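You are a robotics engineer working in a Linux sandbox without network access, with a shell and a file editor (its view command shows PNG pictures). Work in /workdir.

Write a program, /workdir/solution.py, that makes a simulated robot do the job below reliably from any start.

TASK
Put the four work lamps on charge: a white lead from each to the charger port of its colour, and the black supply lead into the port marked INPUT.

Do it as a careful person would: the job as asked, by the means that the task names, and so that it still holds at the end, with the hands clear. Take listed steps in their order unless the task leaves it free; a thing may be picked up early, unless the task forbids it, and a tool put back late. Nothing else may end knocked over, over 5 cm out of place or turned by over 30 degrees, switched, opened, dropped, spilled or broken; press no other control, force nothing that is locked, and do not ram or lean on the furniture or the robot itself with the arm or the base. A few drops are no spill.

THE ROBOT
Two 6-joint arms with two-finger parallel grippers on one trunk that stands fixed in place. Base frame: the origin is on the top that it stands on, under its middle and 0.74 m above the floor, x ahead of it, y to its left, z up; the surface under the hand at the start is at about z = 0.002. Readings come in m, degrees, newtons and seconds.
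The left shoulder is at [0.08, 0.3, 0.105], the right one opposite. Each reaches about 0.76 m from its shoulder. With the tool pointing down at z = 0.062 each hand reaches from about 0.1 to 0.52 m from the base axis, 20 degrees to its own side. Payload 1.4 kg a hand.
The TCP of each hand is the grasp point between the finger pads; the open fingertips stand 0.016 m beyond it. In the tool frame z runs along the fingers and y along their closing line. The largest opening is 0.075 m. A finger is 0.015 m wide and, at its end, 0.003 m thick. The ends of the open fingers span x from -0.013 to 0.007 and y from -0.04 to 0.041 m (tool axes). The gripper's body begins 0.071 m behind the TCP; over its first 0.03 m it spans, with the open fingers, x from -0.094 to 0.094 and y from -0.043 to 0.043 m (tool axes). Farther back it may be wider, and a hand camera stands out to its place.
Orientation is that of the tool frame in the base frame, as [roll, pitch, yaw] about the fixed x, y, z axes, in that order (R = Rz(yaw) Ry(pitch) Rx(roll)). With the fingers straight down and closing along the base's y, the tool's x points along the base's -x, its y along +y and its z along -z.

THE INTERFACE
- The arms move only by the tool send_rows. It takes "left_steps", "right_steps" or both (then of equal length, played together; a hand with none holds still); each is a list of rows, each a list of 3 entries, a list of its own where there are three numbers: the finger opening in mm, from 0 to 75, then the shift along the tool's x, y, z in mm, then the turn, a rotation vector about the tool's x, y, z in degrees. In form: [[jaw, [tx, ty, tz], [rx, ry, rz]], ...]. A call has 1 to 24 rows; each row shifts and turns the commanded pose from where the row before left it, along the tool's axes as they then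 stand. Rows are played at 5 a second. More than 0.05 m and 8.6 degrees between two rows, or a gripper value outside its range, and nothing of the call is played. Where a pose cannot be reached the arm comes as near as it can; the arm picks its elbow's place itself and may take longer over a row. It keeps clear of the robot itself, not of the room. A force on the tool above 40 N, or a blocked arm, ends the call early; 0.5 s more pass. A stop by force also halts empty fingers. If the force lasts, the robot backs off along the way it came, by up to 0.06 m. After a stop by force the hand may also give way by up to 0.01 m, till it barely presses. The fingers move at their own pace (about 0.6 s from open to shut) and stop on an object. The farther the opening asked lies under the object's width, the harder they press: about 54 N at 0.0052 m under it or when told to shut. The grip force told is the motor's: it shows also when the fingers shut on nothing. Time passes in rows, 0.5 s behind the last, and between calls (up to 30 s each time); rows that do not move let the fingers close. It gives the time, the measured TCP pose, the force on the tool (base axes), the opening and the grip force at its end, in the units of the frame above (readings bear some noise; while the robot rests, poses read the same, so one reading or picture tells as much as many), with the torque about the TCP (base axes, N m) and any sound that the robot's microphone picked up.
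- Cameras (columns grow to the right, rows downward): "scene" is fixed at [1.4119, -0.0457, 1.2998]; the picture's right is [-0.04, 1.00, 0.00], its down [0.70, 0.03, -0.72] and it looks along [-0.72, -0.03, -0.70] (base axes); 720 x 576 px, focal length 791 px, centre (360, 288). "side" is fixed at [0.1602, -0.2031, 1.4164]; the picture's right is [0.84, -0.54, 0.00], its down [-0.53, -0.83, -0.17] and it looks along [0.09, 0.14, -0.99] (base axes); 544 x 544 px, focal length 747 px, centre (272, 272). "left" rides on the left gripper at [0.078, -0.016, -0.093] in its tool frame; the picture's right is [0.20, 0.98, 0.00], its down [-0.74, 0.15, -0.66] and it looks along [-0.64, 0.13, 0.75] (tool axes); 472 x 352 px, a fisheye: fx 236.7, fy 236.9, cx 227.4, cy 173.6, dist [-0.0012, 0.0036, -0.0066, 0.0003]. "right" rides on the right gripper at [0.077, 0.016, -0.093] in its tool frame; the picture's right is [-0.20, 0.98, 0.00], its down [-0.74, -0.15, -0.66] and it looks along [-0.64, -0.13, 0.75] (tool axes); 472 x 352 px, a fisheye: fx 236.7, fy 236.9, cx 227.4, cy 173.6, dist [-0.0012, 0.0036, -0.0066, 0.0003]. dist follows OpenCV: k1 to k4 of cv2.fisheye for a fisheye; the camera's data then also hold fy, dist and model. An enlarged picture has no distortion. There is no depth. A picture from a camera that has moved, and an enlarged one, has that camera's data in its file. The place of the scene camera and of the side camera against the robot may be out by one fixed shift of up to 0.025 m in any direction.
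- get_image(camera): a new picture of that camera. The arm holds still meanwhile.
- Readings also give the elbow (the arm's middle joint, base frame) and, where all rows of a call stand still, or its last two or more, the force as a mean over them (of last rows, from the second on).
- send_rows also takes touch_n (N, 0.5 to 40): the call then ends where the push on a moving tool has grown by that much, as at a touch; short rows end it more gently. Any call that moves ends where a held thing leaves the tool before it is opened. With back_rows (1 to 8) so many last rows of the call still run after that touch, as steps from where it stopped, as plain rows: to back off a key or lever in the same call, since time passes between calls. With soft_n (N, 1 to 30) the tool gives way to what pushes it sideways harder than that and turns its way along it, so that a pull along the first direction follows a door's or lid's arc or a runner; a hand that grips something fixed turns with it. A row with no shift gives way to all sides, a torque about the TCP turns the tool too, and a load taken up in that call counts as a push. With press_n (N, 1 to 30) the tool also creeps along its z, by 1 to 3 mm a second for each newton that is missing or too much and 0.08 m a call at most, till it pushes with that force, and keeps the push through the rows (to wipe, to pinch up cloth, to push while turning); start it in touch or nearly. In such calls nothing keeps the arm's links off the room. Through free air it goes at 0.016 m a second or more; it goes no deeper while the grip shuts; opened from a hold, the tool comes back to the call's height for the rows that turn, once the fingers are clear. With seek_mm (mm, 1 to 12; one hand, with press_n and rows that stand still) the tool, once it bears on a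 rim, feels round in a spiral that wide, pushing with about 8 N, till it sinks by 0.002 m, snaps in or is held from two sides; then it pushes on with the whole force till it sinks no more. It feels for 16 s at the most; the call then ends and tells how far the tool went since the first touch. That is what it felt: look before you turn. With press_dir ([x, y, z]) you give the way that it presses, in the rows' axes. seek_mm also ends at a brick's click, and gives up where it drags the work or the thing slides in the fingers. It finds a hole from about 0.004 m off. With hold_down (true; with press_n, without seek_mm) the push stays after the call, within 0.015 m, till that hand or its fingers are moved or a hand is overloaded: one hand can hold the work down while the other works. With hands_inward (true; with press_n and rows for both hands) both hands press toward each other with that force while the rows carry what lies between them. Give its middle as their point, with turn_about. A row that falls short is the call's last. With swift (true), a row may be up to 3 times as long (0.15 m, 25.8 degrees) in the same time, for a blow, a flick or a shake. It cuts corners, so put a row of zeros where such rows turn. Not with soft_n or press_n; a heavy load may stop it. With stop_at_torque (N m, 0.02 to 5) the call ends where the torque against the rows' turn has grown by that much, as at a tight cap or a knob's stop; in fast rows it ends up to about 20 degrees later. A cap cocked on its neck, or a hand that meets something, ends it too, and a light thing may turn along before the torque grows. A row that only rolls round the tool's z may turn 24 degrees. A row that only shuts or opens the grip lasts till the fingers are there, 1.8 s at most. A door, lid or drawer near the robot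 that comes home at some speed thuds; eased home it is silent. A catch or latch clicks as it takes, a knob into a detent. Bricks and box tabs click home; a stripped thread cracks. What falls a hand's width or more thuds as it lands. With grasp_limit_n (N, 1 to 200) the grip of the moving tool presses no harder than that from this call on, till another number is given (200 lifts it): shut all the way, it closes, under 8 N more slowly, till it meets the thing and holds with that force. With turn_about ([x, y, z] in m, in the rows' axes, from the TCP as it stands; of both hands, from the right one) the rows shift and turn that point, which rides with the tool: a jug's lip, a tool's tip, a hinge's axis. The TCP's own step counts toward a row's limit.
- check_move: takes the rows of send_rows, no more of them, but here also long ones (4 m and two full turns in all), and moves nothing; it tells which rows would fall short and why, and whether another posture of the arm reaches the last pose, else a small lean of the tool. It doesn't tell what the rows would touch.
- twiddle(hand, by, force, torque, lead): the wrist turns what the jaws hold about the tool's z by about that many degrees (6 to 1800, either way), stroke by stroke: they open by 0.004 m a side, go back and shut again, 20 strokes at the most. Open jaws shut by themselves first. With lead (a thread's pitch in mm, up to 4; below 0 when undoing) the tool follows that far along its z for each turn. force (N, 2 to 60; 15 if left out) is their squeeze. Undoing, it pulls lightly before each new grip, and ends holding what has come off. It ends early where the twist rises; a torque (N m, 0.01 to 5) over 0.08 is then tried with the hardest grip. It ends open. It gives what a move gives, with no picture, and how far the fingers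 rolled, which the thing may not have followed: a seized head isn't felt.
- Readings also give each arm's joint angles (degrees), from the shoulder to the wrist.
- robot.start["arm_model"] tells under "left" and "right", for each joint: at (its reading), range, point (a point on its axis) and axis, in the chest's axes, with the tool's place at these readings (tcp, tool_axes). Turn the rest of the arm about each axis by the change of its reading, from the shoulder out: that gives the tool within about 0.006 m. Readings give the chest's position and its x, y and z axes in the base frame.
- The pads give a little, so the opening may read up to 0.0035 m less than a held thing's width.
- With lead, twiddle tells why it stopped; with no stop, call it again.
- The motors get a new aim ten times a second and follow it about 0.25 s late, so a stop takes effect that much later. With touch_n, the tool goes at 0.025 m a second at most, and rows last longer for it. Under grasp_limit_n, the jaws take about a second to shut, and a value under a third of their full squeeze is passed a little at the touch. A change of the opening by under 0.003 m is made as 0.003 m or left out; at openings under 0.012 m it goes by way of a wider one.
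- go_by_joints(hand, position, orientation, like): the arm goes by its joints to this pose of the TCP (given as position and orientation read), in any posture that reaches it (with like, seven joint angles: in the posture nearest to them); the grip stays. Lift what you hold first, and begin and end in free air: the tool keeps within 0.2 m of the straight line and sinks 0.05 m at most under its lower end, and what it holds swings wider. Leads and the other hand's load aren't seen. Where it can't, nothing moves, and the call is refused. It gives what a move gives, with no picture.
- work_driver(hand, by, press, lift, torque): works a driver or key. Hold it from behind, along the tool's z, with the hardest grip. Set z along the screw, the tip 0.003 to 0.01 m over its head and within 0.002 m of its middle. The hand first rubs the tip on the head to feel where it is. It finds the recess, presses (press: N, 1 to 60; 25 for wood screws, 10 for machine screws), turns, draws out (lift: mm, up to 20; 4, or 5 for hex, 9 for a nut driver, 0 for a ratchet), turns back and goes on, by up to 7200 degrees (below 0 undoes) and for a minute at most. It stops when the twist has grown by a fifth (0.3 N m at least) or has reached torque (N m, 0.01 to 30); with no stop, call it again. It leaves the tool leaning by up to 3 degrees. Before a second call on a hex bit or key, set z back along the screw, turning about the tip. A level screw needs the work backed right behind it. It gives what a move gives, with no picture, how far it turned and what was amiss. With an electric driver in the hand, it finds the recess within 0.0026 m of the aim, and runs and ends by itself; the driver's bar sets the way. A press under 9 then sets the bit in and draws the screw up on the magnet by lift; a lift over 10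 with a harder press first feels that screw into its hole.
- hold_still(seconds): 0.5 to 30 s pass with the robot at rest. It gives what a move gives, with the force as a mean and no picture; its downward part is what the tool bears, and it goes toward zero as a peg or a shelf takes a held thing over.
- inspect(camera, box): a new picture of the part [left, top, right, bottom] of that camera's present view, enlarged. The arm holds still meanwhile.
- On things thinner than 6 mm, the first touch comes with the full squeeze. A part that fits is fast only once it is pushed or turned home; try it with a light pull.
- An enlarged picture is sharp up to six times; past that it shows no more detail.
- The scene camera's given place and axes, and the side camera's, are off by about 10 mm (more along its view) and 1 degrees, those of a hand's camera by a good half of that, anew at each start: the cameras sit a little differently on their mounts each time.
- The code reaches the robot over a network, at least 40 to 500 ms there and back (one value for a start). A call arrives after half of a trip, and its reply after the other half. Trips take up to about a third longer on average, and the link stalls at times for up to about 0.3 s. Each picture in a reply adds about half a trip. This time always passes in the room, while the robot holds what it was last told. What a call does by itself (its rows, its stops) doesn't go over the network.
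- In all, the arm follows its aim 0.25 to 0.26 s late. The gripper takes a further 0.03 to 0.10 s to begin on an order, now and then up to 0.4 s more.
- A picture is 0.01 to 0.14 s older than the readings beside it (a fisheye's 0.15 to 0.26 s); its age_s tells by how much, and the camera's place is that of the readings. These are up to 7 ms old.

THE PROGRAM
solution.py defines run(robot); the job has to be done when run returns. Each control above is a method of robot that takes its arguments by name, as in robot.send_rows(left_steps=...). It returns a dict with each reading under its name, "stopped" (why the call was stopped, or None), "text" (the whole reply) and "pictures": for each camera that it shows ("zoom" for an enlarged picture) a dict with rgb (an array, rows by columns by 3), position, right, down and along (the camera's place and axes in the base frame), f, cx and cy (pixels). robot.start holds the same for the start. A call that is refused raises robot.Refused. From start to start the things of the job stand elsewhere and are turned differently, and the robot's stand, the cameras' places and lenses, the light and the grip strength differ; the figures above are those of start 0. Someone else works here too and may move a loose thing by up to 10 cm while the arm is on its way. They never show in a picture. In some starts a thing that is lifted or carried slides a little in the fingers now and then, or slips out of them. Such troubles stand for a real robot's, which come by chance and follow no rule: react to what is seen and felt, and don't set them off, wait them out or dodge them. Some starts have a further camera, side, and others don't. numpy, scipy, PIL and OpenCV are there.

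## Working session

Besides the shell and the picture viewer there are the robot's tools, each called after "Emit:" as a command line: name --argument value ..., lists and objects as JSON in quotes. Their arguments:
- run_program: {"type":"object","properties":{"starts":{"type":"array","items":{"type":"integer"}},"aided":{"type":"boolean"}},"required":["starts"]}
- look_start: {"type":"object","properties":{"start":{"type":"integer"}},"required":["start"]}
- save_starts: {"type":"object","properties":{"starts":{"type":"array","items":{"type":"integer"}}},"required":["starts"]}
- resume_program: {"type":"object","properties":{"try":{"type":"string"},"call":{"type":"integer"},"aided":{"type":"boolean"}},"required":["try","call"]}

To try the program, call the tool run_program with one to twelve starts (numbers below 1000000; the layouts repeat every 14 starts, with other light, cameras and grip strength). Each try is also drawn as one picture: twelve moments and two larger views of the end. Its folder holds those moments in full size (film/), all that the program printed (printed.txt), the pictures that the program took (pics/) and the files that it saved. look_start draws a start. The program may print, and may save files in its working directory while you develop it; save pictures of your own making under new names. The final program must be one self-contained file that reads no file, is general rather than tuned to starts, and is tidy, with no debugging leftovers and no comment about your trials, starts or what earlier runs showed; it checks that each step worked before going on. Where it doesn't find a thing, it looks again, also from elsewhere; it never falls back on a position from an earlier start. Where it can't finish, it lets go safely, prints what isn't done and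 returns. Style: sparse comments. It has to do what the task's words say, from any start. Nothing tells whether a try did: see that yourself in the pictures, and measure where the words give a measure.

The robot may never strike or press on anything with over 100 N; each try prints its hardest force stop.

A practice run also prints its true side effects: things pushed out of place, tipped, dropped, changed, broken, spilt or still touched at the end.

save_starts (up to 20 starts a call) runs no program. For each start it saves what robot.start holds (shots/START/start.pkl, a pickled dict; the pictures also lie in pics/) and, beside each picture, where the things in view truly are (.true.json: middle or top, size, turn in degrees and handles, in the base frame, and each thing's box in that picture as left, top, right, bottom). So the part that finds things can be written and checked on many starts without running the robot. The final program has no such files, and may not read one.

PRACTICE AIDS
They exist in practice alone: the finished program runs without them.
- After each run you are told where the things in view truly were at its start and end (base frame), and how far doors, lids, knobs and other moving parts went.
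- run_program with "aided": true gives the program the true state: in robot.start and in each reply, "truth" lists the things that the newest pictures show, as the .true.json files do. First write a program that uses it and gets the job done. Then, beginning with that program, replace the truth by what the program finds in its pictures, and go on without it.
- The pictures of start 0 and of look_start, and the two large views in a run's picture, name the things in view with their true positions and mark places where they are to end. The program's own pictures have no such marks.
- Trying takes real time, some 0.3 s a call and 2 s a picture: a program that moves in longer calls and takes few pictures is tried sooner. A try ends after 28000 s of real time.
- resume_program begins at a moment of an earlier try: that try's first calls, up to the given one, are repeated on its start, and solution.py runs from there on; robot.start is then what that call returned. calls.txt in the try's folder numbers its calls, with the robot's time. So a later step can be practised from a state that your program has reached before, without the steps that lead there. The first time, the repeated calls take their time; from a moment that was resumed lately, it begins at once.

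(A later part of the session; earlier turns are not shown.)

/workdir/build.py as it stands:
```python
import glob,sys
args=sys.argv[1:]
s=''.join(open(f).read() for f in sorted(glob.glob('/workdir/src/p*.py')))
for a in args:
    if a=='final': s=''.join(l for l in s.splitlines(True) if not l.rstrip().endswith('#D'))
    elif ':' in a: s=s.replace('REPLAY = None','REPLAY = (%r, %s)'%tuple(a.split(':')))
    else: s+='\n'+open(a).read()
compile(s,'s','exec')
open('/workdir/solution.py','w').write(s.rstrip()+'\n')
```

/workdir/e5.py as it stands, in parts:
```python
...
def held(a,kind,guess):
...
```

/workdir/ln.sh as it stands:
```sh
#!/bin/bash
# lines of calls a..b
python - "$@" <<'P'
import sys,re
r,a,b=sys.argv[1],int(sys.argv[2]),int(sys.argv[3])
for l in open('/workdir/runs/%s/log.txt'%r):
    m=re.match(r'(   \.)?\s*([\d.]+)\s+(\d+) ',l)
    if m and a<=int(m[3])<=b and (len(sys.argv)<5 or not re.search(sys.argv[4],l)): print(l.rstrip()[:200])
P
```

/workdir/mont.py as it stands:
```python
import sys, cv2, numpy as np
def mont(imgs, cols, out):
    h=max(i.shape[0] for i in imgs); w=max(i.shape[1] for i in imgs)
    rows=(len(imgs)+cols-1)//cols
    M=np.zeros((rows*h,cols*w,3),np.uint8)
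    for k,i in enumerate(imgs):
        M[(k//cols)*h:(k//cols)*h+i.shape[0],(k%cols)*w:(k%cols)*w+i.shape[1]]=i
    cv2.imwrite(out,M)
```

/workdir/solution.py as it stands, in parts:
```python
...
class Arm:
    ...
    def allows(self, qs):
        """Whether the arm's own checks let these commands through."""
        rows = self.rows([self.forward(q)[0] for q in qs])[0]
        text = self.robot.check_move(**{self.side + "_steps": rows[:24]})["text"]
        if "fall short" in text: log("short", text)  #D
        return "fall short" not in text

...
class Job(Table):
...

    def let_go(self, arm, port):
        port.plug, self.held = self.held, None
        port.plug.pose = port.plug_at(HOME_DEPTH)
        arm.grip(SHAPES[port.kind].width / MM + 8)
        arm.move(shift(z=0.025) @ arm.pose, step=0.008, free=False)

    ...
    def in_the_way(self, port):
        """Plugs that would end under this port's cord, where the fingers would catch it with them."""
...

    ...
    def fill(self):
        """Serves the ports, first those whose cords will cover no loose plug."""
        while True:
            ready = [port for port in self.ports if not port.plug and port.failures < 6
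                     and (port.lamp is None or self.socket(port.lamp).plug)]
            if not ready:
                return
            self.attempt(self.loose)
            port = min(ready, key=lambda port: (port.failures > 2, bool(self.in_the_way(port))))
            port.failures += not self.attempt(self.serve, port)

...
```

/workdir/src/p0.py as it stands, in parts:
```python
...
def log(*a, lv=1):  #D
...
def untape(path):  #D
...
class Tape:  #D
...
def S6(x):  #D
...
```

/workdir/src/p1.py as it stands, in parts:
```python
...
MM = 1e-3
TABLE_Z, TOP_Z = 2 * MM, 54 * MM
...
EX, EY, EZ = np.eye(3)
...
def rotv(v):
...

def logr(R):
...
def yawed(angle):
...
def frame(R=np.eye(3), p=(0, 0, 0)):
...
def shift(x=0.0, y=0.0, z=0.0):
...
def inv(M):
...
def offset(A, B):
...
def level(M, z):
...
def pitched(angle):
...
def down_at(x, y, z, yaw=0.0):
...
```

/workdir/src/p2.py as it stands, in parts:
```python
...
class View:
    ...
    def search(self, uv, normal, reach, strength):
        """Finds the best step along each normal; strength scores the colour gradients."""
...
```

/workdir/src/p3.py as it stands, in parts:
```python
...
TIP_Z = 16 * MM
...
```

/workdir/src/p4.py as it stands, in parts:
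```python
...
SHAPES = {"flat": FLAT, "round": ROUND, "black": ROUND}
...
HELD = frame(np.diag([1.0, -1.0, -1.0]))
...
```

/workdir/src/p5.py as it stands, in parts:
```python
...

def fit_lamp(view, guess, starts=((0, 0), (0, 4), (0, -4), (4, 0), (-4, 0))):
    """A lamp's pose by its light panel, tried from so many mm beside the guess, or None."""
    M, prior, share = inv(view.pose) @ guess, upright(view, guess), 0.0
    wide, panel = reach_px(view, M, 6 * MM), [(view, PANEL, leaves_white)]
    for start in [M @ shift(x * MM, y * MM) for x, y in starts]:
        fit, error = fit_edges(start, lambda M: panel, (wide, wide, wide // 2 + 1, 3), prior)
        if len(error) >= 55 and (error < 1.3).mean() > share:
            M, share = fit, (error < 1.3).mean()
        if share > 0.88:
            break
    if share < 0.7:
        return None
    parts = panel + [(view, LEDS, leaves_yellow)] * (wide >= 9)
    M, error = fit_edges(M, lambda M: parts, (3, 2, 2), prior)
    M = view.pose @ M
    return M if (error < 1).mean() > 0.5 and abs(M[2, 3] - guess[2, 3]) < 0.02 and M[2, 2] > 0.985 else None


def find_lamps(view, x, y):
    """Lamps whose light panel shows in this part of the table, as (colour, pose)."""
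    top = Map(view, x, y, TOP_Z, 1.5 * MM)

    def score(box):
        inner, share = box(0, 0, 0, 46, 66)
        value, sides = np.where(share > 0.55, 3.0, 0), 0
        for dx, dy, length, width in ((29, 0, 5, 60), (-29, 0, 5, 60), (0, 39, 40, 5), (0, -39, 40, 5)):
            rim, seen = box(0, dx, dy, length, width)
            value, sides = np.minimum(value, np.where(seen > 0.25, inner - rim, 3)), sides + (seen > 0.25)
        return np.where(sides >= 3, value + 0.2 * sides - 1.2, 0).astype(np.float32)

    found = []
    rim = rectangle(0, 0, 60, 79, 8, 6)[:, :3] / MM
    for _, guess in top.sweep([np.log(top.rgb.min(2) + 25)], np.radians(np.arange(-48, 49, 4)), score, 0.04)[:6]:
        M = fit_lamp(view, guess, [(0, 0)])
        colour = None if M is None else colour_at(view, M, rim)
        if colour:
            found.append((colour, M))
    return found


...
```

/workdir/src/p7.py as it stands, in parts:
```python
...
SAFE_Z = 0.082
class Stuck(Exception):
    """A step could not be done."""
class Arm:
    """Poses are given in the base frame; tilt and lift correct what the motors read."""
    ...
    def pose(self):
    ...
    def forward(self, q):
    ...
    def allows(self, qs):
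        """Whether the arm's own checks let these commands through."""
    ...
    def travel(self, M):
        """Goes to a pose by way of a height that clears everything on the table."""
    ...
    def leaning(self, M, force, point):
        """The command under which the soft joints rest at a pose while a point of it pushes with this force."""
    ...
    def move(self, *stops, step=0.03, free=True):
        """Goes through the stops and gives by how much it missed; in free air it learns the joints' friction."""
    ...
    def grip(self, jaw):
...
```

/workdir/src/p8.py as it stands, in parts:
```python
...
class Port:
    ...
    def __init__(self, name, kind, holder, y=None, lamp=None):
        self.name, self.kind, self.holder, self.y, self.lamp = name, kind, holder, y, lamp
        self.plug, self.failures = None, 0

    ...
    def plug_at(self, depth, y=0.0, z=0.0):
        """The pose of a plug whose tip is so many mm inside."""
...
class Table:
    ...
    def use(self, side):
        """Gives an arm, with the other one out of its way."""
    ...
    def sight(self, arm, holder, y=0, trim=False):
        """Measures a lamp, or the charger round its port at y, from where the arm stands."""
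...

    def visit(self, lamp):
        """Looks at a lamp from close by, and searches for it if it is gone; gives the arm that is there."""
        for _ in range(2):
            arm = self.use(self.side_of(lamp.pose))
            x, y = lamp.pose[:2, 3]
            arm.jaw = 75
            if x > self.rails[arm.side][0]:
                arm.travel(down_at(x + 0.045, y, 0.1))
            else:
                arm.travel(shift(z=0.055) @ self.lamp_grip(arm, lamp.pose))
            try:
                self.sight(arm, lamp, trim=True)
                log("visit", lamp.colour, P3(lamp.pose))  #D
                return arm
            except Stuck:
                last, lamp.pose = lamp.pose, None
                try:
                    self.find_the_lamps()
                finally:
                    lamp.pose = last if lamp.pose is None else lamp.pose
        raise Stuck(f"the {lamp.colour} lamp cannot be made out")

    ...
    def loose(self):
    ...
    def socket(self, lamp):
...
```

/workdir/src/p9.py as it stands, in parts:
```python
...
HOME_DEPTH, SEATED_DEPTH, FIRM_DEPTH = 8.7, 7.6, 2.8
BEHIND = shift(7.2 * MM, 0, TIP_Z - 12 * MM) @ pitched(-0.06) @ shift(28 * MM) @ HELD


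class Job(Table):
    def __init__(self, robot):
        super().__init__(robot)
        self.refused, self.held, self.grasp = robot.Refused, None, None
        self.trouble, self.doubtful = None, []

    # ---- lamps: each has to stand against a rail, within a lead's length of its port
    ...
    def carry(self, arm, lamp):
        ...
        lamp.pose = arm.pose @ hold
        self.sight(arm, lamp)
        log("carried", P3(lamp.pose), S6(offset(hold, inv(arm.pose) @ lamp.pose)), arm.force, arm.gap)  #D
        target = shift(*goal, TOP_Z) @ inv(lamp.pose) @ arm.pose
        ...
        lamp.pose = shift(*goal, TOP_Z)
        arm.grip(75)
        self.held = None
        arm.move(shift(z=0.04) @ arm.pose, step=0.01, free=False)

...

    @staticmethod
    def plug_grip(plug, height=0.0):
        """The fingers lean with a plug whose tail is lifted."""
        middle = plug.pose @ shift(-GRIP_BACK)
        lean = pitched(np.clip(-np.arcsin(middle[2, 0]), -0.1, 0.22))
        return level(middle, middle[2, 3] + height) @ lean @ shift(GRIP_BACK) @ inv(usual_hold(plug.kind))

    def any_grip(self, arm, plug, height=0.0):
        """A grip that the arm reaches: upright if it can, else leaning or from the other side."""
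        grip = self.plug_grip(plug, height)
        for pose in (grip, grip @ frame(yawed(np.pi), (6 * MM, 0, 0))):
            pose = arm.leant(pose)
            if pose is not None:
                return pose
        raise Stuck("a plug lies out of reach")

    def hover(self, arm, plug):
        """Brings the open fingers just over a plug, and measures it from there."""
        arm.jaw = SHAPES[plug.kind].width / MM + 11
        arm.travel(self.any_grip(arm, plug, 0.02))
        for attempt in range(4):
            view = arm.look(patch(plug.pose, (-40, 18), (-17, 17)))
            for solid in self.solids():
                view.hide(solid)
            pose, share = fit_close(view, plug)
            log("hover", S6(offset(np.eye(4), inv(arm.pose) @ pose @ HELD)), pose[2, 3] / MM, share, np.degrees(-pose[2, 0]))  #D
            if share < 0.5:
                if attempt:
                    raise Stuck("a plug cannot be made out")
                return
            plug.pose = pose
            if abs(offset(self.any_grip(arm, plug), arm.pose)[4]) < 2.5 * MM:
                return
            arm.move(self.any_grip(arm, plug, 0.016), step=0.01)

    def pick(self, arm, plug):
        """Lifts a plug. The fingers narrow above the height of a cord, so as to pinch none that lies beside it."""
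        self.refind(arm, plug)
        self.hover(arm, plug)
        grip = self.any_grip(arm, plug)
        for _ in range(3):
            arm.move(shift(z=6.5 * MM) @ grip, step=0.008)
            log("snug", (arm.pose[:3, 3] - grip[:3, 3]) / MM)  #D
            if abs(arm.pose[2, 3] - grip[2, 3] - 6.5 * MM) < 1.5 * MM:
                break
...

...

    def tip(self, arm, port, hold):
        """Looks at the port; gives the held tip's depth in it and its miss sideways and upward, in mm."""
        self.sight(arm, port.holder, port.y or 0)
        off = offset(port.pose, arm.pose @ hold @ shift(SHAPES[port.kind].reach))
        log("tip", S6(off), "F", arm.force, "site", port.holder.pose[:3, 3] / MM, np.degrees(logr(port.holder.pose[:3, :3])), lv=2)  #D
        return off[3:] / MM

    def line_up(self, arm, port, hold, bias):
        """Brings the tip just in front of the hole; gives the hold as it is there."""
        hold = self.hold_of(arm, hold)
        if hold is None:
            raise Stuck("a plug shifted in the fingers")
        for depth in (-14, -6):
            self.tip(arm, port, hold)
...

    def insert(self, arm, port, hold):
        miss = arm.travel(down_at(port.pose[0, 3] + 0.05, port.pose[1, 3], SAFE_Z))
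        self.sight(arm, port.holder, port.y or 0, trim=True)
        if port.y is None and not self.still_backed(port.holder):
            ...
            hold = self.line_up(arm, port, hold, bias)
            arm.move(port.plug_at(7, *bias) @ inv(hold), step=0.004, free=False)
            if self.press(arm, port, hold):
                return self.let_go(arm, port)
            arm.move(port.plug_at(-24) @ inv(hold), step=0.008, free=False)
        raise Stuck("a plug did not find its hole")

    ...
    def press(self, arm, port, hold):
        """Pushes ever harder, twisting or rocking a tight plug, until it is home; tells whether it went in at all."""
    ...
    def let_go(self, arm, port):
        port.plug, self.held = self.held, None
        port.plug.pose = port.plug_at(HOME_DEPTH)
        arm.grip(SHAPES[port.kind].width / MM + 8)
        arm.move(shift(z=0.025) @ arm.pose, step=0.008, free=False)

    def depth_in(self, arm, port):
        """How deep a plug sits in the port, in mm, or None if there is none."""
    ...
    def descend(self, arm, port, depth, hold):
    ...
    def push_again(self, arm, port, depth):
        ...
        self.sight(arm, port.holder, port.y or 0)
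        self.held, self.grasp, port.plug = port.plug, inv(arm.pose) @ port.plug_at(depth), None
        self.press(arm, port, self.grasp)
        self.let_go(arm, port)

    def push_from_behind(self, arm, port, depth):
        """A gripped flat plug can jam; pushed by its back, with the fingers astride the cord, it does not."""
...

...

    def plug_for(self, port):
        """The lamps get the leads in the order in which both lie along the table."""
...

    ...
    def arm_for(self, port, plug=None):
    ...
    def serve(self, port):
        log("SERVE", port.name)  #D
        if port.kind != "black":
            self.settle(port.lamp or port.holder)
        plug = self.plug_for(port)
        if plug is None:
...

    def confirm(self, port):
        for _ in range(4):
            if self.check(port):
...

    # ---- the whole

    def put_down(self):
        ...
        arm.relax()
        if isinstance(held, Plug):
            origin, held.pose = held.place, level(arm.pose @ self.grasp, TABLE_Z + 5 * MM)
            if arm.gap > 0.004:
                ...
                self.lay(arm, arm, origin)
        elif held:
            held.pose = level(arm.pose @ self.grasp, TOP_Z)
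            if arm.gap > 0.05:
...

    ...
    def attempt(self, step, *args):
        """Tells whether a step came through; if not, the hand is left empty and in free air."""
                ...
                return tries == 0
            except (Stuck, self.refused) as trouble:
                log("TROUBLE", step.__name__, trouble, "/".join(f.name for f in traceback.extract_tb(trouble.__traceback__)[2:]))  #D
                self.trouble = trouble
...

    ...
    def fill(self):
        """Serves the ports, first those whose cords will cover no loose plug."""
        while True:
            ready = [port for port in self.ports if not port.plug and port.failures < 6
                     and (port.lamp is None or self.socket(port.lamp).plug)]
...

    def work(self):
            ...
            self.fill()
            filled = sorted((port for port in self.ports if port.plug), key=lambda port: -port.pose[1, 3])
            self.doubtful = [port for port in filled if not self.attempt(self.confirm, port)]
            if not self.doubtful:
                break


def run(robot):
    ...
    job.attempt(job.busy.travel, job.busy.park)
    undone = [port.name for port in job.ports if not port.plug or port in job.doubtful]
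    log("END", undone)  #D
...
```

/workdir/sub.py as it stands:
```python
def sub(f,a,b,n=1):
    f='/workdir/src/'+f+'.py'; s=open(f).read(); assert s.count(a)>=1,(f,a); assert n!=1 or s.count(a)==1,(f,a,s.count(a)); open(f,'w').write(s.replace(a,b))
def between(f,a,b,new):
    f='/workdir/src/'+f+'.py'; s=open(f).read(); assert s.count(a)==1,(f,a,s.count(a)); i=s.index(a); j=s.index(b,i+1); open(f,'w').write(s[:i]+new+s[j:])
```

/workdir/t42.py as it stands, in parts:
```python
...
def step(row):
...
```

```bash
cd /workdir && head -4 runs/027_start4/printed.txt | cut -c1-300; python - <<'E'
from dv import *
s=untape('/workdir/runs/027_start4/tape/000.pkl')[2]
m=s['arm_model']['right']
for k in m: print(k, np.round(np.array(m[k]),3).tolist())
E
```

```text
red4 -0.06 0 toolz [-0.06  0.   -1.  ] max 21.0 q0 [  5.   2. 126.  56.  90.   5.] q [  5.   3. 130.  85.  88.   5.] cmd [ 128. -285.   84.] [-0.62 -0.02 -0.78] 5: the arm would meet the robot's body; short by 0.008 m and 2.0 degrees; no clear posture reaches the last po
red4 -0.25 0 toolz [-0.25  0.   -0.97] max 18.0 q0 [  4.  12. 118.  64.  89.   4.] q [  5.  13. 122.  88.  88.   4.] cmd [ 161. -283.   84.] [-0.67 -0.02 -0.74] 6: joint 4 at its end (1 is at the shoulder); short by 0.024 m and 8.0 degrees; no clear posture reaches the l
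red4 -0.45 0 toolz [-0.43  0.   -0.9 ] max 13.5 q0 [  4.  23. 109.  73.  88.   4.] q [  4.  24. 112.  88.  88.   4.] cmd [ 199. -281.   71.] [-0.7  -0.01 -0.71] 6: joint 4 at its end (1 is at the shoulder); short by 0.014 m and 6.0 degrees; no clear posture reaches the l
red4 -0.65 0 toolz [-0.61  0.   -0.8 ] max 7.5 q0 [  4.  34. 102.  82.  88.   3.] q [  4.  34. 103.  89.  88.   3.] cmd [ 235. -279.   49.] [-0.72 -0.01 -0.69] 6: joint 4 at its end (1 is at the shoulder); short by 0.012 m and 7.0 degrees; no clear posture reaches the l
at [0.54, 25.65, 0.0, 73.43, 81.77, 89.45, 0.73]
range [[-148.0, 173.0], [-88.0, 118.0], [0.0, 0.0], [2.0, 175.0], [-88.0, 88.0], [2.0, 178.0], [-118.0, 118.0]]
point [[0.06, -0.3, -0.041], [0.08, -0.3, 0.0], [0.08, -0.3, 0.0], [0.194, -0.299, 0.238], [0.446, -0.296, 0.259], [0.484, -0.296, 0.184], [0.444, -0.296, 0.149]]
axis [[0.0, 0.0, 1.0], [-0.009, 1.0, 0.0], [0.0, 0.0, 0.0], [-0.009, 1.0, 0.0], [-0.009, 1.0, 0.0], [-1.0, -0.009, 0.015], [-0.015, 0.01, -1.0]]Traceback (most recent call last):
    return bound(*args, **kwds)
numpy._core._exceptions._UFuncOutputCastingError: Cannot cast ufunc 'multiply' output from dtype('float64') to dtype('bool') with casting rule 'same_kind'

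During handling of the above exception, another exception occurred:

Traceback (most recent call last):
  File "<stdin>", line 4, in <module>
numpy._core._exceptions._UFuncOutputCastingError: Cannot cast ufunc 'multiply' output from dtype('float64') to dtype('bool') with casting rule 'same_kind'
```

```bash
cd /workdir && cat > e9.py <<'E'
def run(robot):
    robot = Tape(robot)
    arm = Arm(robot, 'right')
    arm.travel(down_at(0.30, -0.28, 0.1))
    out = open('table.txt', 'w')
    for y in (-0.33, -0.279, -0.247, -0.215, -0.179, -0.147, -0.083, -0.051):
        port = frame(yawed(np.pi), (0.22, y, 0.028))
        plug = port @ shift(-4 * MM)
        for pitch in (-0.06, 0.06):
          row = []
          for roll in (0.4, 0, -0.25, -0.45, -0.65):
            hold = shift(7.2 * MM, 0, TIP_Z - 12 * MM) @ pitched(pitch) @ frame(rotv(EX * roll)) @ shift(28 * MM) @ HELD
            M = plug @ inv(hold)
            low, high, why = 0, 48, ''
            for _ in range(5):
                f = (low + high) / 2
                q = arm.leaning(M, f * port[:3, 0], plug[:3, 3])
                rows = arm.rows([arm.forward(q)[0]])[0]
                text = robot.check_move(right_steps=rows[:24])['text']
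                if 'fall short' in text: high, why = f, text
                else: low = f
            row.append('%.2f: %4.1f %s' % (roll, low, 'body' if 'body' in why else re.search(r'joint \d|$', why)[0][-1:] + '   '))
          print(y, pitch, ' | '.join(row), file=out)
    out.close()
E
python build.py e9.py
```

```text
(no output)
```

Emit:
run_program --starts '[4]'

```text
start 4: the program ran to its end; ended at 107 s after 401 calls; force stops 0; side effects: none; picture: runs/028_start4/film.png
truly, at the start (base frame, m): white lead middle [0.417, -0.486, 0.004]; white flat plug middle [0.33, -0.431, 0.007], turned 66.0 degrees; white round plug middle [0.304, -0.475, 0.007], turned 73.0 degrees; white lead middle [0.405, -0.38, 0.004]; white flat plug middle [0.326, -0.307, 0.007], turned 59.0 degrees; white round plug middle [0.299, -0.353, 0.007], turned 62.0 degrees; white lead middle [0.419, 0.008, 0.004]; white flat plug middle [0.315, -0.024, 0.007], turned 93.0 degrees; white round plug middle [0.312, 0.03, 0.007], turned 93.0 degrees; white lead middle [0.331, 0.128, 0.004]; white flat plug middle [0.241, 0.066, 0.007], turned 110.0 degrees; white round plug middle [0.222, 0.117, 0.007], turned 110.0 degrees; black supply lead middle [0.348, -0.124, 0.004]; black round plug middle [0.297, -0.184, 0.007], turned 86.0 degrees; lantern deck middle [0.382, 0.368, 0.028], turned 82.0 degrees; led board middle [0.211, 0.282, 0.043], turned 90.0 degrees
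truly, at the end (base frame, m): white lead middle [0.417, -0.486, 0.004]; white flat plug middle [0.33, -0.431, 0.007], turned 66.0 degrees; white round plug middle [0.304, -0.475, 0.007], turned 73.0 degrees; white lead middle [0.405, -0.38, 0.004]; white flat plug middle [0.326, -0.307, 0.007], turned 59.0 degrees; white round plug middle [0.299, -0.353, 0.007], turned 62.0 degrees; white lead middle [0.419, 0.008, 0.004]; white flat plug middle [0.315, -0.024, 0.007], turned 93.0 degrees; white round plug middle [0.312, 0.03, 0.007], turned 93.0 degrees; white lead middle [0.331, 0.128, 0.004]; white flat plug middle [0.241, 0.066, 0.007], turned 110.0 degrees; white round plug middle [0.222, 0.117, 0.007], turned 110.0 degrees; black supply lead middle [0.348, -0.124, 0.004]; black round plug middle [0.297, -0.184, 0.007], turned 86.0 degrees; lantern deck middle [0.382, 0.368, 0.028], turned 82.0 degrees; yellow work lamp middle [0.192, -0.372, 0.028], turned 89.0 degrees
```

```bash
cd /workdir && cat runs/028_start4/table.txt
```

```text
-0.33 -0.06 0.40: 21.0 4    | 0.00: 16.5 body | -0.25: 16.5 body | -0.45: 19.5 body | -0.65: 24.0 4   
-0.33 0.06 0.40: 21.0 body | 0.00:  9.0 body | -0.25:  7.5 body | -0.45:  9.0 body | -0.65: 12.0 body
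-0.279 -0.06 0.40: 16.5 body | 0.00: 21.0 body | -0.25: 22.5 4    | -0.45: 21.0 4    | -0.65: 19.5 4   
-0.279 0.06 0.40:  9.0 body | 0.00: 18.0 body | -0.25: 22.5 body | -0.45: 24.0 body | -0.65: 24.0 4   
-0.247 -0.06 0.40: 21.0 body | 0.00: 21.0 body | -0.25: 21.0 4    | -0.45: 19.5 4    | -0.65: 16.5 4   
-0.247 0.06 0.40: 16.5 body | 0.00: 19.5 body | -0.25: 22.5 body | -0.45: 24.0 4    | -0.65: 21.0 4   
-0.215 -0.06 0.40: 24.0 body | 0.00: 21.0 body | -0.25: 21.0 4    | -0.45: 18.0 4    | -0.65: 15.0 4   
-0.215 0.06 0.40: 21.0 body | 0.00: 21.0 body | -0.25: 22.5 body | -0.45: 22.5 4    | -0.65: 19.5 4   
-0.179 -0.06 0.40: 27.0 body | 0.00: 25.5 4    | -0.25: 21.0 4    | -0.45: 16.5 4    | -0.65: 10.5 4   
-0.179 0.06 0.40: 21.0 body | 0.00: 24.0 body | -0.25: 25.5 4    | -0.45: 21.0 4    | -0.65: 15.0 4   
-0.147 -0.06 0.40: 33.0 4    | 0.00: 25.5 4    | -0.25: 21.0 4    | -0.45: 15.0 4    | -0.65:  6.0 4   
-0.147 0.06 0.40: 22.5 body | 0.00: 30.0 4    | -0.25: 25.5 4    | -0.45: 19.5 4    | -0.65: 12.0 4   
-0.083 -0.06 0.40: 40.5 4    | 0.00: 28.5 4    | -0.25: 18.0 4    | -0.45:  9.0 4    | -0.65:  0.0 4   
-0.083 0.06 0.40: 45.0 4    | 0.00: 33.0 4    | -0.25: 24.0 4    | -0.45: 13.5 4    | -0.65:  0.0 4   
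-0.051 -0.06 0.40: 43.5 4    | 0.00: 28.5 4    | -0.25: 16.5 4    | -0.45:  4.5 4    | -0.65:  0.0 4   
-0.051 0.06 0.40: 46.5     | 0.00: 34.5 4    | -0.25: 22.5 4    | -0.45:  9.0 4    | -0.65:  0.0 4   
```

```bash
cd /workdir && ./ln.sh 026_start32 609 800 " short |move |pic |tip |trim" | cut -c1-130 | head -50; python t53.py 024 025 026 | tail -70
```

```text
 811.7 609 push 18 [0.   0.   0.04] [5.97 0.99 0.75] [18.3 -2.3 -0.9]
 822.5 635 push 18 [0. 0. 0.] [6.23 0.96 0.77] [20.2 -0.8 -1.2]
 825.3 639 push 18 [0.   0.   0.04] [6.32 0.96 0.79] [18.4 -2.1 -1.5]
 836.2 664 STOPPED right stopped in row 3 (right hand): the arm was blocked (hand on something outside); the commanded pose is now
 836.2 665 push 18 [0. 0. 0.] [6.75 0.87 0.91] [ 1.4 -0.4  0.2]
 839.8 669 push 18 [0.   0.   0.04] [6.82 0.93 0.75] [20.2 -3.   1. ]
 854.2 689 seated red port 7.15 1
 857.2 692 seated red port 6.88 1
 873.8 705 push 8 [0. 0. 0.] [ 7.01  0.16 -0.46] [ 6.   0.8 -0.6]
 876.2 708 push 8 [0. 0. 0.] [ 7.05  0.17 -0.43] [ 8.8  1.7 -0.2]
 878.7 711 push 11 [0. 0. 0.] [ 7.06  0.17 -0.54] [12.5  0.7 -1.3]
 881.1 714 push 14 [0. 0. 0.] [ 7.14  0.16 -0.6 ] [16.4  0.4 -2.3]
 883.6 717 push 17 [0. 0. 0.] [ 7.19  0.18 -0.69] [17.4  0.5 -3.3]
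 886.4 721 push 18 [0. 0. 0.] [ 7.25  0.15 -0.72] [19.3 -1.1 -3.7]
 889.2 725 push 18 [0.   0.   0.04] [ 7.52  0.24 -0.75] [20.7 -1.3 -2.3]
 899.8 750 heard snap
 899.8 751 push 18 [0. 0. 0.] [ 9.02  0.11 -0.62] [19.9 -0.7 -1.1]
 910.4 760 seated red port 9.1 1
 910.4 760 SERVE blue lamp
 918.8 763 visit blue (188 109 54, -0)
 921.8 765 refind round (313 133 7, 180) -> (289 124 8, 176) 0.958
 925.3 767 hover [-0.65 -1.66  0.25 16.79 -2.62 33.37] 7.06 0.91 1.7
 928.5 769 hover [ 0.06 -0.25 -0.03 17.45 -0.78 25.45] 7.16 0.954 1.69
 931.9 770 snug [0.68 0.93 6.14]
 936.4 773 gap 8.5 [ 1.3 -0.2  1.2] [-0.02  1.23 -0.66]
 939.1 775 hold round [-0.23  0.23  0.07 -0.3   0.02  0.59] 0.841 8.5
 944.2 779 hold round [-0.34  0.13  0.07 -0.35  0.02  0.48] 0.963 8.5
 952.3 786 lined up [-0.93 -0.07 -0.73]
 957.5 791 push 5 [0. 0. 0.] [ 1.7   0.25 -0.61] [ 0.7  3.2 -2.7]
 959.9 794 push 8 [0. 0. 0.] [ 2.79  0.21 -0.64] [ 3.8  2.7 -2.9]
 962.3 797 push 11 [0. 0. 0.] [ 3.54  0.2  -0.62] [10.6  0.3 -1.2]
 964.8 800 push 14 [0. 0. 0.] [ 4.04  0.2  -0.6 ] [13.1 -0.1 -1.1]
024_start38 IT 17w1>8.3 | bL 14>9.6 | yL 16w1>9.7 | rL 17w1>9.0 | gL 24w2>9.5 | yP 20>9.2 | gP 14>9.2 | bP 17>9.2 | rP 14w4>8.8
025_start28 IT 17w1>8.6 | yL 16w1>9.4 | rL 17w1>9.3 | gL 14>9.5 | bL 17w1>9.6 | yP 17>5.2,26w1>9.2 | rP 11>9.3 | gP 14>9.3 | bP 17>9.1
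025_start29 IT 17w1>8.5 | gL 17w1>9.6 | yL 14w1>9.5 | rL 17w1>9.4 | bL 17w1>9.6 | gP 17>9.4 | yP 14>9.2 | rP 17>9.2 | bP 17>9.3
025_start32 IT 20w1>8.7 | rL 17w1>9.4 | bL 17w1>9.2 | gL 14>9.5 | yP 17w2>9.3 | rP 16>4.2,18>8.9 | gP 14>9.3 | bP 20>9.4
025_start34 IT 17w1>8.3 | yL 16w2>9.4 | rL 14>9.4 | gL 14>9.6 | bL 17w1>9.6 | yP 14>9.3 | rP 14>9.2 | gP 14>9.2 | bP 17>5.4,20>9.1
025_start36 IT 17w1>8.6 | yL 14w1>9.2 | rL 17w1>9.2 | gL 17w1>9.2 | bL 17w2>9.3 | yP 17>4.5,26w1>9.3 | rP 17>9.4 | gP 20>9.3 | bP 14>9.2
025_start39 IT 14>8.7 | yL 17w1>9.6 | gL 17w1>9.4 | rL 17w1>9.5 | bL 14>9.7 | yP 14>9.3 | gP 14>9.1 | rP 14>9.2 | bP 14>9.2
025_start40 IT 17w1>8.9 | yL 16w1>9.2 | gL 11>9.7 | bL 17w1>9.3 | rL 14>9.3 | yP 17>4.3,23w1>9.1 | bP 17>4.3,23>9.1 | rP 11>9.3
025_start41 IT 20w1>9.0 | yL 17w4>8.6 | gL 17w1>9.1 | rL 14>9.5 | bL 11>9.8 | yP 14>9.3 | gP 20>9.4 | rP 20>9.3 | bP 14>9.3
026_start32 IT 17w2>8.3 | yL 16w2>9.2 | rL 17w1>9.5 | bL 17w2>9.6 | gL 14>9.7 | yP 17>9.3 | rP 16>4.1,18w3>5.8,18w3>7.2,18w1>9.1 | gP 14>9.4 | bP 23>9.4
026_start40 IT 17w1>8.7 | yL 16w1>9.1 | gL 11>9.7 | rL 14>9.3 | yP 17>4.2,23>8.9 | gP 20>9.4 | rP 17>9.3
026_start45 IT 14>8.7 | gL 17w1>9.5 | yL 16w2>8.3 | rL 17w1>9.3 | bL 17w1>9.6 | gP 17>4.7,20>9.2 | yP 17>5.0,26w1>9.0 | rP 14>9.3 | bP 14>9.2
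026_start54 IT 17w2>8.7 | yL 16w1>9.4 | gL 17w1>9.5 | bL 17w1>9.2 | rL 14>9.4 | yP 14>9.2 | gP 14>9.2 | bP 14>9.0 | rP 14>9.4
```

```bash
cd /workdir && python - <<'E'
from sub import *
sub('p9','''BEHIND = shift(7.2 * MM, 0, TIP_Z - 12 * MM) @ pitched(-0.06) @ shift(28 * MM) @ HELD
''','''# Where a plug lies in the tool frame when the fingers stand behind it, upright or leaning.
BEHIND = [shift(7.2 * MM, 0, TIP_Z - 12 * MM) @ pitched(pitch) @ frame(rotv(EX * roll)) @ shift(28 * MM) @ HELD
          for roll in (0, 0.22, -0.22, 0.43, -0.43) for pitch in (-0.06, 0.06)]
''')
sub('p9',"        self.trouble, self.doubtful = None, []\n","        self.trouble = None\n")
sub('p8',"self.plug, self.failures = None, 0","self.plug, self.home, self.failures = None, False, 0")
sub('p8','''    def visit(self, lamp):''','''    def sight_port(self, arm, port, trim=False):
        self.sight(arm, port.holder, port.y or 0, trim)

    def visit(self, lamp):''')
sub('p9','''            arm.move(shift(z=6.5 * MM) @ grip, step=0.008)
            log("snug", (arm.pose[:3, 3] - grip[:3, 3]) / MM)  #D
            if abs(arm.pose[2, 3] - grip[2, 3] - 6.5 * MM) < 1.5 * MM:''','''            arm.move(shift(z=7.3 * MM) @ grip, step=0.008)
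            log("snug", (arm.pose[:3, 3] - grip[:3, 3]) / MM)  #D
            if abs(arm.pose[2, 3] - grip[2, 3] - 7.3 * MM) < 1.3 * MM:''')
between('p9','    def tip(self, arm, port, hold):','    def line_up(','''    def tip(self, arm, port, hold):
        """Looks at the port; gives the held tip's depth in it and its miss sideways and upward, in mm."""
        try:
            self.sight_port(arm, port)
        except Stuck:
            log("blind")  #D
            if not port.plug:
                raise
        off = offset(port.pose, arm.pose @ hold @ shift(SHAPES[port.kind].reach))
        log("tip", S6(off), "F", arm.force, "site", port.holder.pose[:3, 3] / MM, np.degrees(logr(port.holder.pose[:3, :3])), lv=2)  #D
        return off[3:] / MM

''')
sub('p9','''            arm.move(port.plug_at(7, *bias) @ inv(hold), step=0.004, free=False)
            if self.press(arm, port, hold):
                return self.let_go(arm, port)
            arm.move(port.plug_at(-24) @ inv(hold), step=0.008, free=False)
''','''            port.plug = self.held
            with contextlib.suppress(Stuck):
                arm.move(port.plug_at(7, *bias) @ inv(hold), step=0.004, free=False)
            if self.press(arm, port, hold):
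                return self.let_go(arm, port)
            port.plug = None
            arm.move(port.plug_at(-24) @ inv(hold), step=0.008, free=False)
''')
sub('p9','''        port.plug, self.held = self.held, None
        port.plug.pose = port.plug_at(HOME_DEPTH)
''','''        self.held = None
''')
sub('p9','''        self.held, self.grasp, port.plug = port.plug, inv(arm.pose) @ port.plug_at(depth), None
''','''        self.held, self.grasp = port.plug, inv(arm.pose) @ port.plug_at(depth)
''')
between('p9','    def push_from_behind(','    def plug_for(','''    @staticmethod
    def stance(arm, port, depth):
        """How the hand has to lean behind a plug to push it hardest."""
        plug = port.plug_at(depth)
        for force, hold in itertools.product(np.arange(28.5, 17, -1.5), BEHIND):
            if arm.allows([arm.leaning(plug @ inv(hold), force * port.pose[:3, 0], plug[:3, 3])]):
                log("stance", force, [hold is h for h in BEHIND].index(True))  #D
                return hold
        return BEHIND[0]

    def push_from_behind(self, arm, port, depth):
        """A gripped flat plug can jam; pushed by its back, with the fingers astride the cord, it does not."""
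        hold = self.stance(arm, port, depth)
        arm.jaw = 16
        self.descend(arm, port, depth - 4, BEHIND[0])
        arm.grip(8)
        for back in (3, 0.5):
            self.sight_port(arm, port)
            arm.move(port.plug_at(depth - back) @ inv(hold), step=0.006, free=False)
        self.press(arm, port, hold)
        arm.jaw = 14
        arm.move(port.plug_at(depth - 3) @ inv(BEHIND[0]), step=0.008, free=False)

    def confirm(self, port):
        """Looks whether a plug is home, and pushes it again until it is."""
        port.home = False
        for _ in range(3):
            arm = self.visit(port.holder) if port.y is None else self.use(self.arm_for(port).side)
            depth = self.depth_in(arm, port)
            if depth is None:
                port.plug.pose, port.plug = level(port.plug_at(-40), TABLE_Z + 5 * MM), None
                raise Stuck("a plug has come out")
            if depth >= SEATED_DEPTH:
                port.home = True
                return
            push = self.push_from_behind if port.kind == "flat" and depth > FIRM_DEPTH else self.push_again
            push(arm, port, depth)
        raise Stuck("a plug will not go home")

''')
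between('p9','''    def confirm(self, port):
        for _ in range(4):''','    # ---- the whole','')
sub('p9','''        log("SERVE", port.name)  #D
        if port.kind != "black":''','''        log("SERVE", port.name)  #D
        if port.plug:
            return self.confirm(port)
        if port.kind != "black":''')
sub('p9','''        if isinstance(held, Plug):
            origin,''','''        if held in self.loose():
            origin,''')
sub('p9','''        elif held:
            held.pose''','''        elif isinstance(held, Lamp):
            held.pose''')
sub('p9',"ready = [port for port in self.ports if not port.plug and port.failures < 6","ready = [port for port in self.ports if not port.home and port.failures < 6")
sub('p9','''            filled = sorted((port for port in self.ports if port.plug), key=lambda port: -port.pose[1, 3])
            self.doubtful = [port for port in filled if not self.attempt(self.confirm, port)]
            if not self.doubtful:
                break
''','''            filled = sorted((port for port in self.ports if port.home), key=lambda port: -port.pose[1, 3])
            if all([self.attempt(self.confirm, port) for port in filled]):
                return
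        self.fill()
''')
sub('p9','if not port.plug or port in job.doubtful]','if not port.home]')
s=open('src/p9.py').read()
s=s.replace('self.sight(arm, port.holder, port.y or 0, trim=True)','self.sight_port(arm, port, trim=True)').replace('self.sight(arm, port.holder, port.y or 0)','self.sight_port(arm, port)')
open('src/p9.py','w').write(s)
E
grep -n "loose()" src/p*.py
```

```text
src/p8.py:198:        for p in self.loose(): log("plug", p.kind, P3(p.pose), p.merit, P3(p.mate.pose) if p.mate else "")  #D
src/p8.py:204:            old, new = ([plug for plug in plugs if plug.kind == kind] for plugs in (self.loose(), found))
src/p8.py:211:        loose = self.loose()
src/p8.py:230:        others = [other for other in self.loose() if other.kind == plug.kind and other is not plug]
src/p9.py:68:        inside = [plug for plug in self.loose() if (np.abs(plug.place - slot - (0.01, 0)) < (0.065, 0.056)).all()]
src/p9.py:406:        plugs = [plug for plug in self.loose() if plug.kind == port.kind]
src/p9.py:428:        return [plug for plug in self.loose() if plug is not own and low < plug.place[1] < high]
src/p9.py:464:        if held in self.loose():
```

```bash
cd /workdir && python - <<'E'
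from sub import *
sub('p9','''        if held in self.loose():
''','''        if isinstance(held, Plug) and all(port.plug is not held for port in self.ports):
''')
sub('p9','''    def let_go(self, arm, port):
        self.held = None
''','''    def let_go(self, arm, port):
        self.held, port.plug.pose = None, port.plug_at(HOME_DEPTH)
''')
sub('p9',"(port.failures > 2, bool(self.in_the_way(port))))","(port.failures > 2, not port.plug and bool(self.in_the_way(port))))")
sub('p7','''        rows = self.rows([self.forward(q)[0] for q in qs])[0]
''','''        if (qs[-1] < self.limits[:, 0]).any() or (qs[-1] > self.limits[:, 1]).any():
            return False
        rows = self.rows([self.forward(q)[0] for q in qs])[0]
''')
E
cat > e10.py <<'E'
class Done(BaseException): pass
old_allows = Arm.allows
def allows(self, qs):
    if CLOCK[1] < REPLAY[1]:
        rows = self.rows([self.forward(q)[0] for q in qs])[0]
        return "fall short" not in self.robot.check_move(**{self.side + "_steps": rows[:24]})["text"]
    return old_allows(self, qs)
Arm.allows = allows
old_confirm = Job.confirm
def confirm(self, port):
    old_confirm(self, port)
    if CLOCK[1] > REPLAY[1]: raise Done
Job.confirm = confirm
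old_run = run
def run(robot):
    try: old_run(robot)
    except Done: pass
E
sed -i 's/7.3 \* MM) @ grip/(6.5 if REPLAY and CLOCK[1] < REPLAY[1] else 7.3) * MM) @ grip/' /dev/null
python build.py e10.py 026_start32:459 && python - <<'E'
s=open('/workdir/solution.py').read()
s=s.replace('shift(z=7.3 * MM) @ grip','shift(z=6.5 * MM) @ grip').replace('- 7.3 * MM) < 1.3 * MM','- 6.5 * MM) < 1.5 * MM')
open('/workdir/solution.py','w').write(s)
E
cat > dry.py <<'E'
# replays solution.py offline up to its REPLAY call
import os,sys,shutil
shutil.rmtree('/tmp/dry',ignore_errors=True); os.makedirs('/tmp/dry'); os.chdir('/tmp/dry')
g={}; exec(compile(open('/workdir/solution.py').read(),'solution','exec'),g)
class End(BaseException): pass
class R:
    class Refused(Exception): pass
    def __getattr__(self,n): raise End(n)
try: g['run'](R())
except End as e: print('reached live call',e,g['CLOCK'])
E
time python dry.py
```

```text
sed: couldn't edit /dev/null: not a regular file
tape differs at 147: send_rows, not go_by_joints

real	0m50.672s
user	0m50.573s
sys	0m1.224s
```

```bash
cd /workdir && python - <<'E'
s=open('old/src_c7/p5.py').read()
f=s[s.index('def fit_lamp('):s.index('def find_lamps(')].replace('def fit_lamp(','def fit_lamp_old(')
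open('e10.py','a').write('\n'+f+'''
fit_lamp_new = fit_lamp
def fit_lamp(view, guess, *a):
    return fit_lamp_old(view, guess) if CLOCK[1] < REPLAY[1] else fit_lamp_new(view, guess, *a)
''')
E
cat > b10.sh <<'E'
python build.py e10.py $1 && python - <<'P'
s=open('/workdir/solution.py').read()
s=s.replace('shift(z=7.3 * MM) @ grip','shift(z=6.5 * MM) @ grip').replace('- 7.3 * MM) < 1.3 * MM','- 6.5 * MM) < 1.5 * MM')
open('/workdir/solution.py','w').write(s)
P
E
sh b10.sh 026_start32:459; time python dry.py; sed -n 459,462p runs/026_start32/calls.txt | cut -c1-200
```

```text
reached live call check_move [700.5, 460]
459 701.5 s inspect
460 702.1 s inspect
461 705.1 s send_rows
462 705.5 s inspect
real	1m16.696s
user	1m16.655s
sys	0m1.761s
```

Emit:
resume_program --try "026_start32" --call 459

```text
start 32: the program ran to its end; ended at 786 s after 53 calls; force stops 0; side effects: none; picture: runs/029_start32/film.png
truly, at the start (base frame, m): white lead middle [0.417, -0.486, 0.004]; white flat plug middle [0.33, -0.431, 0.007], turned 66.0 degrees; white round plug middle [0.304, -0.475, 0.007], turned 73.0 degrees; white lead middle [0.405, -0.38, 0.004]; white flat plug middle [0.326, -0.307, 0.007], turned 59.0 degrees; white round plug middle [0.299, -0.353, 0.007], turned 62.0 degrees; white lead middle [0.419, 0.008, 0.004]; white flat plug middle [0.315, -0.024, 0.007], turned 93.0 degrees; white round plug middle [0.312, 0.03, 0.007], turned 93.0 degrees; white lead middle [0.331, 0.128, 0.004]; white flat plug middle [0.241, 0.066, 0.007], turned 110.0 degrees; white round plug middle [0.222, 0.117, 0.007], turned 110.0 degrees; black supply lead middle [0.348, -0.124, 0.004]; black round plug middle [0.297, -0.184, 0.007], turned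 86.0 degrees; lantern deck middle [0.382, 0.368, 0.028], turned 82.0 degrees; led board middle [0.211, 0.282, 0.043], turned 90.0 degrees
truly, at the end (base frame, m): white lead middle [0.331, -0.378, 0.014]; white flat plug middle [0.234, -0.279, 0.028], turned 91.0 degrees; white round plug middle [0.233, -0.48, 0.028], turned 91.0 degrees; white lead middle [0.333, -0.279, 0.014]; white flat plug middle [0.234, -0.183, 0.028], turned 90.0 degrees; white round plug middle [0.233, -0.372, 0.028], turned 90.0 degrees; white lead middle [0.419, 0.008, 0.004]; white flat plug middle [0.315, -0.024, 0.007], turned 93.0 degrees; white round plug middle [0.312, 0.03, 0.007], turned 93.0 degrees; white lead middle [0.426, 0.125, 0.004]; white flat plug middle [0.354, 0.074, 0.007], turned 93.0 degrees; white round plug middle [0.302, 0.121, 0.007], turned 89.0 degrees; black supply lead middle [0.321, -0.148, 0.009]; black round plug middle [0.233, -0.215, 0.028], turned 91.0 degrees; lantern deck middle [0.382, 0.368, 0.028], turned 82.0 degrees; yellow work lamp middle [0.185, -0.371, 0.028], turned 90.0 degrees
```

```bash
cd /workdir && r=$(ls -dt runs/* | head -1); echo $r; ./ln.sh ${r#runs/} 459 900 " short |move |pic |trim" | cut -c1-170 | head -70
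```

```text
runs/029_start32
 700.5 459 seated red port 3.97 1
 700.5 470 stance 25.5 9
   . 754.0 482 tip [ 0.11  0.13  0.03  3.85 -0.02  0.09] F [-0.1 -0.6 -0.3] site [ 207.49 -208.74   52.74] [ 0.96 -0.84 -2.54]
   . 756.7 485 tip [-0.07  0.01 -0.03  4.27 -0.59  0.07] F [10.5  0.9  0.7] site [ 205.19 -207.52   53.53] [ 1.38 -0.25 -2.36]
 756.7 485 push 8 [0. 0. 0.] [ 4.27 -0.59  0.07] [10.5  0.9  0.7]
   . 759.2 488 tip [-0.05  0.    0.    4.31 -0.58  0.11] F [14.   0.  -0.6] site [ 204.22 -207.05   53.7 ] [ 1.51 -0.06 -2.28]
 759.2 488 push 11 [0. 0. 0.] [ 4.31 -0.58  0.11] [14.   0.  -0.6]
   . 761.7 491 tip [-0.04  0.06  0.04  4.34 -0.6   0.22] F [16.   0.1  0.1] site [ 203.49 -207.16   53.8 ] [ 1.52  0.2  -2.22]
 761.7 491 push 14 [0. 0. 0.] [ 4.34 -0.6   0.22] [16.   0.1  0.1]
   . 764.2 494 tip [-0.12 -1.01  0.13  8.08 -1.    2.54] F [15.3 -0.4 -0.3] site [ 202.67 -207.48   52.88] [ 1.41  0.24 -2.24]
 764.2 494 push 17 [0. 0. 0.] [ 8.08 -1.    2.54] [15.3 -0.4 -0.3]
   . 766.6 497 tip [-0.21 -1.04  0.04  9.41 -0.92  2.44] F [18.8 -1.2 -1.6] site [ 201.34 -207.86   53.02] [ 1.43  0.6  -2.15]
 766.6 497 push 17 [0. 0. 0.] [ 9.41 -0.92  2.44] [18.8 -1.2 -1.6]
   . 769.1 500 tip [-0.22 -0.49 -0.18  9.45 -0.87  2.28] F [22.5 -1.5 -1.5] site [ 200.47 -207.4    53.26] [ 1.52  0.85 -2.12]
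 769.1 500 push 20 [0. 0. 0.] [ 9.45 -0.87  2.28] [22.5 -1.5 -1.5]
   . 772.2 505 tip [-0.17 -0.43 -0.17  9.44 -0.85  2.25] F [22.5 -1.4 -1.7] site [ 200.49 -207.51   53.35] [ 1.57  0.91 -2.12]
 772.2 505 push 20 [0. 0. 0.] [ 9.44 -0.85  2.25] [22.5 -1.4 -1.7]
 784.1 512 seated red port 8.88 1
```

```bash
cd /workdir && python - <<'E'
from dv import *
for n in range(490,513):
    name,given,r=untape('/workdir/runs/029_start32/tape/%03d.pkl'%n)
    print(n,name,r.get('heard'),[l for l in r.get('text','').splitlines() if 'hear' in l or 'snap' in l])
import re
# snaps heard per plug in earlier runs
for run in sorted(glob.glob('/workdir/runs/02[56]_start*')):
    L=open(run+'/log.txt').read()
    print(run[-11:],L.count('heard snap'),sorted(set(re.findall(r'heard (.*)',L))))
E
```

```text
490 send_rows None []
491 inspect None []
492 check_move None []
493 send_rows None []
494 inspect None []
495 check_move None []
496 send_rows None []
497 inspect None []
498 check_move None []
499 send_rows None []
500 inspect None []
501 check_move None []
502 check_move None []
503 check_move None []
504 send_rows None []
505 inspect None []
506 send_rows None []
507 send_rows None []
508 send_rows None []
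509 go_by_joints None []
510 send_rows None []
511 inspect None []
512 inspect None []
025_start28 6 ['snap']
025_start29 8 ['snap']
025_start32 8 ['snap']
025_start34 9 ['snap']
025_start36 8 ['snap']
025_start39 9 ['snap']
025_start40 8 ['snap']
025_start41 7 ['snap']
026_start32 7 ['snap']
026_start40 6 ['snap']
026_start45 9 ['snap']
026_start54 9 ['snap']
```

```bash
cd /workdir && cat > t55.py <<'E'
import re,glob,sys
for r in sys.argv[1:]:
  for run in sorted(glob.glob('/workdir/runs/%s_start*'%r)):
    cur=None; D={}
    for l in open(run+'/log.txt'):
        m=re.search(r'SERVE (.*)',l)
        if m: cur=m[1].strip(); D.setdefault(cur,dict(snap=0,push=[],seat=[]))
        if 'heard snap' in l: D[cur]['snap']+=1
        m=re.search(r'\d push (\d+) \[(.*?)\] \[(.*?)\]',l)
        if m: D[cur]['push'].append((int(m[1]),float(m[3].split()[0])))
        m=re.search(r'seated (.*) ([\d.]+) ([\d.]+)',l)
        if m: D[m[1]]['seat'].append(float(m[2]))
    for k,d in D.items():
        if d['snap']!=1: print(run[-11:],k,d['snap'],d['push'][-5:],d['seat'])
E
python t55.py 023 024 025 026
```

```text
024_start38 yellow port 0 [(14, 4.0), (17, 6.35), (17, 9.27), (17, 9.29), (20, 9.28)] [9.17, 9.17]
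024_start38 red port 0 [(17, 2.78), (20, 2.79), (23, 6.43), (23, 6.55), (24, 6.56)] [6.52, 6.41, 8.82]
024_start38 blue port 2 [(17, 9.22), (4, 5.1), (8, 9.0), (11, 12.3), (14, 14.8)] [9.23, 9.2]
025_start28 yellow lamp 0 [(11, 4.48), (14, 5.54), (8, 9.43), (16, 9.51), (16, 9.53)] [9.44, 9.29]
025_start28 green lamp 0 [(8, 4.69), (8, 5.0), (11, 9.16), (11, 9.48), (14, 9.47)] [9.49, 9.49]
025_start28 blue port 0 [(11, 3.97), (14, 6.72), (14, 9.34), (14, 9.36), (17, 9.37)] [9.1, 9.17]
025_start29 blue port 0 [(11, 4.1), (14, 6.64), (14, 9.3), (14, 9.33), (17, 9.32)] [9.32, 9.32]
025_start32 blue port 0 [(14, 4.11), (17, 7.56), (17, 9.33), (17, 9.36), (20, 9.37)] [9.36, 9.18]
025_start36 green port 0 [(14, 3.93), (17, 6.46), (17, 9.22), (17, 9.26), (20, 9.3)] [9.35, 9.24]
025_start40 green port 0 [] []
025_start41 green port 0 [(11, 4.49), (14, 7.62), (14, 9.14), (17, 9.18), (20, 9.15)] [9.41, 9.16]
025_start41 red port 0 [(14, 3.86), (17, 6.78), (17, 9.27), (17, 9.28), (20, 9.29)] [9.28, 9.07]
026_start32 green port 0 [(8, 3.97), (11, 6.76), (11, 9.27), (11, 9.3), (14, 9.28)] [9.37, 9.31]
026_start32 blue port 0 [(14, 4.07), (17, 7.73), (17, 9.15), (20, 9.19), (23, 9.24)] [9.37, 9.34]
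026_start40 green port 0 [(14, 4.27), (17, 6.73), (17, 9.29), (17, 9.28), (20, 9.32)] [9.38, 9.22]
026_start40 red port 0 [(8, 3.83), (11, 5.34), (14, 9.2), (14, 9.28), (17, 9.26)] [9.26, 9.23]
```

```bash
cd /workdir && python - <<'E'
from sub import *
sub('p9',"except (Stuck, self.refused) as trouble:","except Exception as trouble:")
sub('p9',"self.refused, self.held, self.grasp = robot.Refused, None, None\n        self.trouble = None\n","self.held, self.grasp, self.trouble = None, None, None\n")
sub('p9','''log("TROUBLE", step.__name__, trouble,''','''log("TROUBLE" if isinstance(trouble, Stuck) else "TROUBLE CRASH " + traceback.format_exc(), step.__name__, trouble,''')
E
cat > e11.py <<'E'
DONE = set()
def once(key):
    if key in DONE: return False
    DONE.add(key); log('INJECT', key); return True
def drop(arm, loud):
    arm.grip(30); arm.grip(0)
    if loud: arm.adrift = True; raise Stuck('injected drop')
old_insert, old_line_up, old_fetch = Job.insert, Job.line_up, Job.fetch
def insert(self, arm, port, hold):
    if port.name == 'INPUT' and once('black dropped on the way'):
        arm.travel(down_at(*(arm.pose[:2, 3] + port.pose[:2, 3] + (0.05, 0)) / 2, SAFE_Z)); drop(arm, True)
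    if port.name == 'red port' and once('flat dropped on the way'):
        arm.travel(down_at(*(arm.pose[:2, 3] + port.pose[:2, 3] + (0.05, 0)) / 2, SAFE_Z)); drop(arm, True)
    if port.name == 'green lamp' and once('round dropped silently over the port'):
        arm.travel(down_at(*(port.pose[:2, 3] + (0.05, 0)), SAFE_Z)); drop(arm, False)
    return old_insert(self, arm, port, hold)
def line_up(self, arm, port, hold, bias):
    hold = old_line_up(self, arm, port, hold, bias)
    if port.name == 'yellow lamp' and once('round dropped at the hole'): drop(arm, True)
    if port.name == 'blue port' and once('flat dropped silently at the hole'): drop(arm, False)
    return hold
def fetch(self, arm, plug):
    lamp = self.lamps['blue']
    if plug.kind == 'round' and arm.side == 'left' and sum(bool(p.plug) for p in self.ports if p.kind == 'round') == 3 and not self.socket(lamp).plug and once('lamp moved'):
        pose, backed, slot = lamp.pose, lamp.backed, self.slot
        self.visit(lamp)
        self.slot = lambda l: slot(l) + (0.02, 0.085)
        self.carry(arm, lamp)
        self.slot = slot; lamp.pose, lamp.backed = pose, backed
    return old_fetch(self, arm, plug)
Job.insert, Job.line_up, Job.fetch = insert, line_up, fetch
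E
python build.py e11.py
```

```text
(no output)
```

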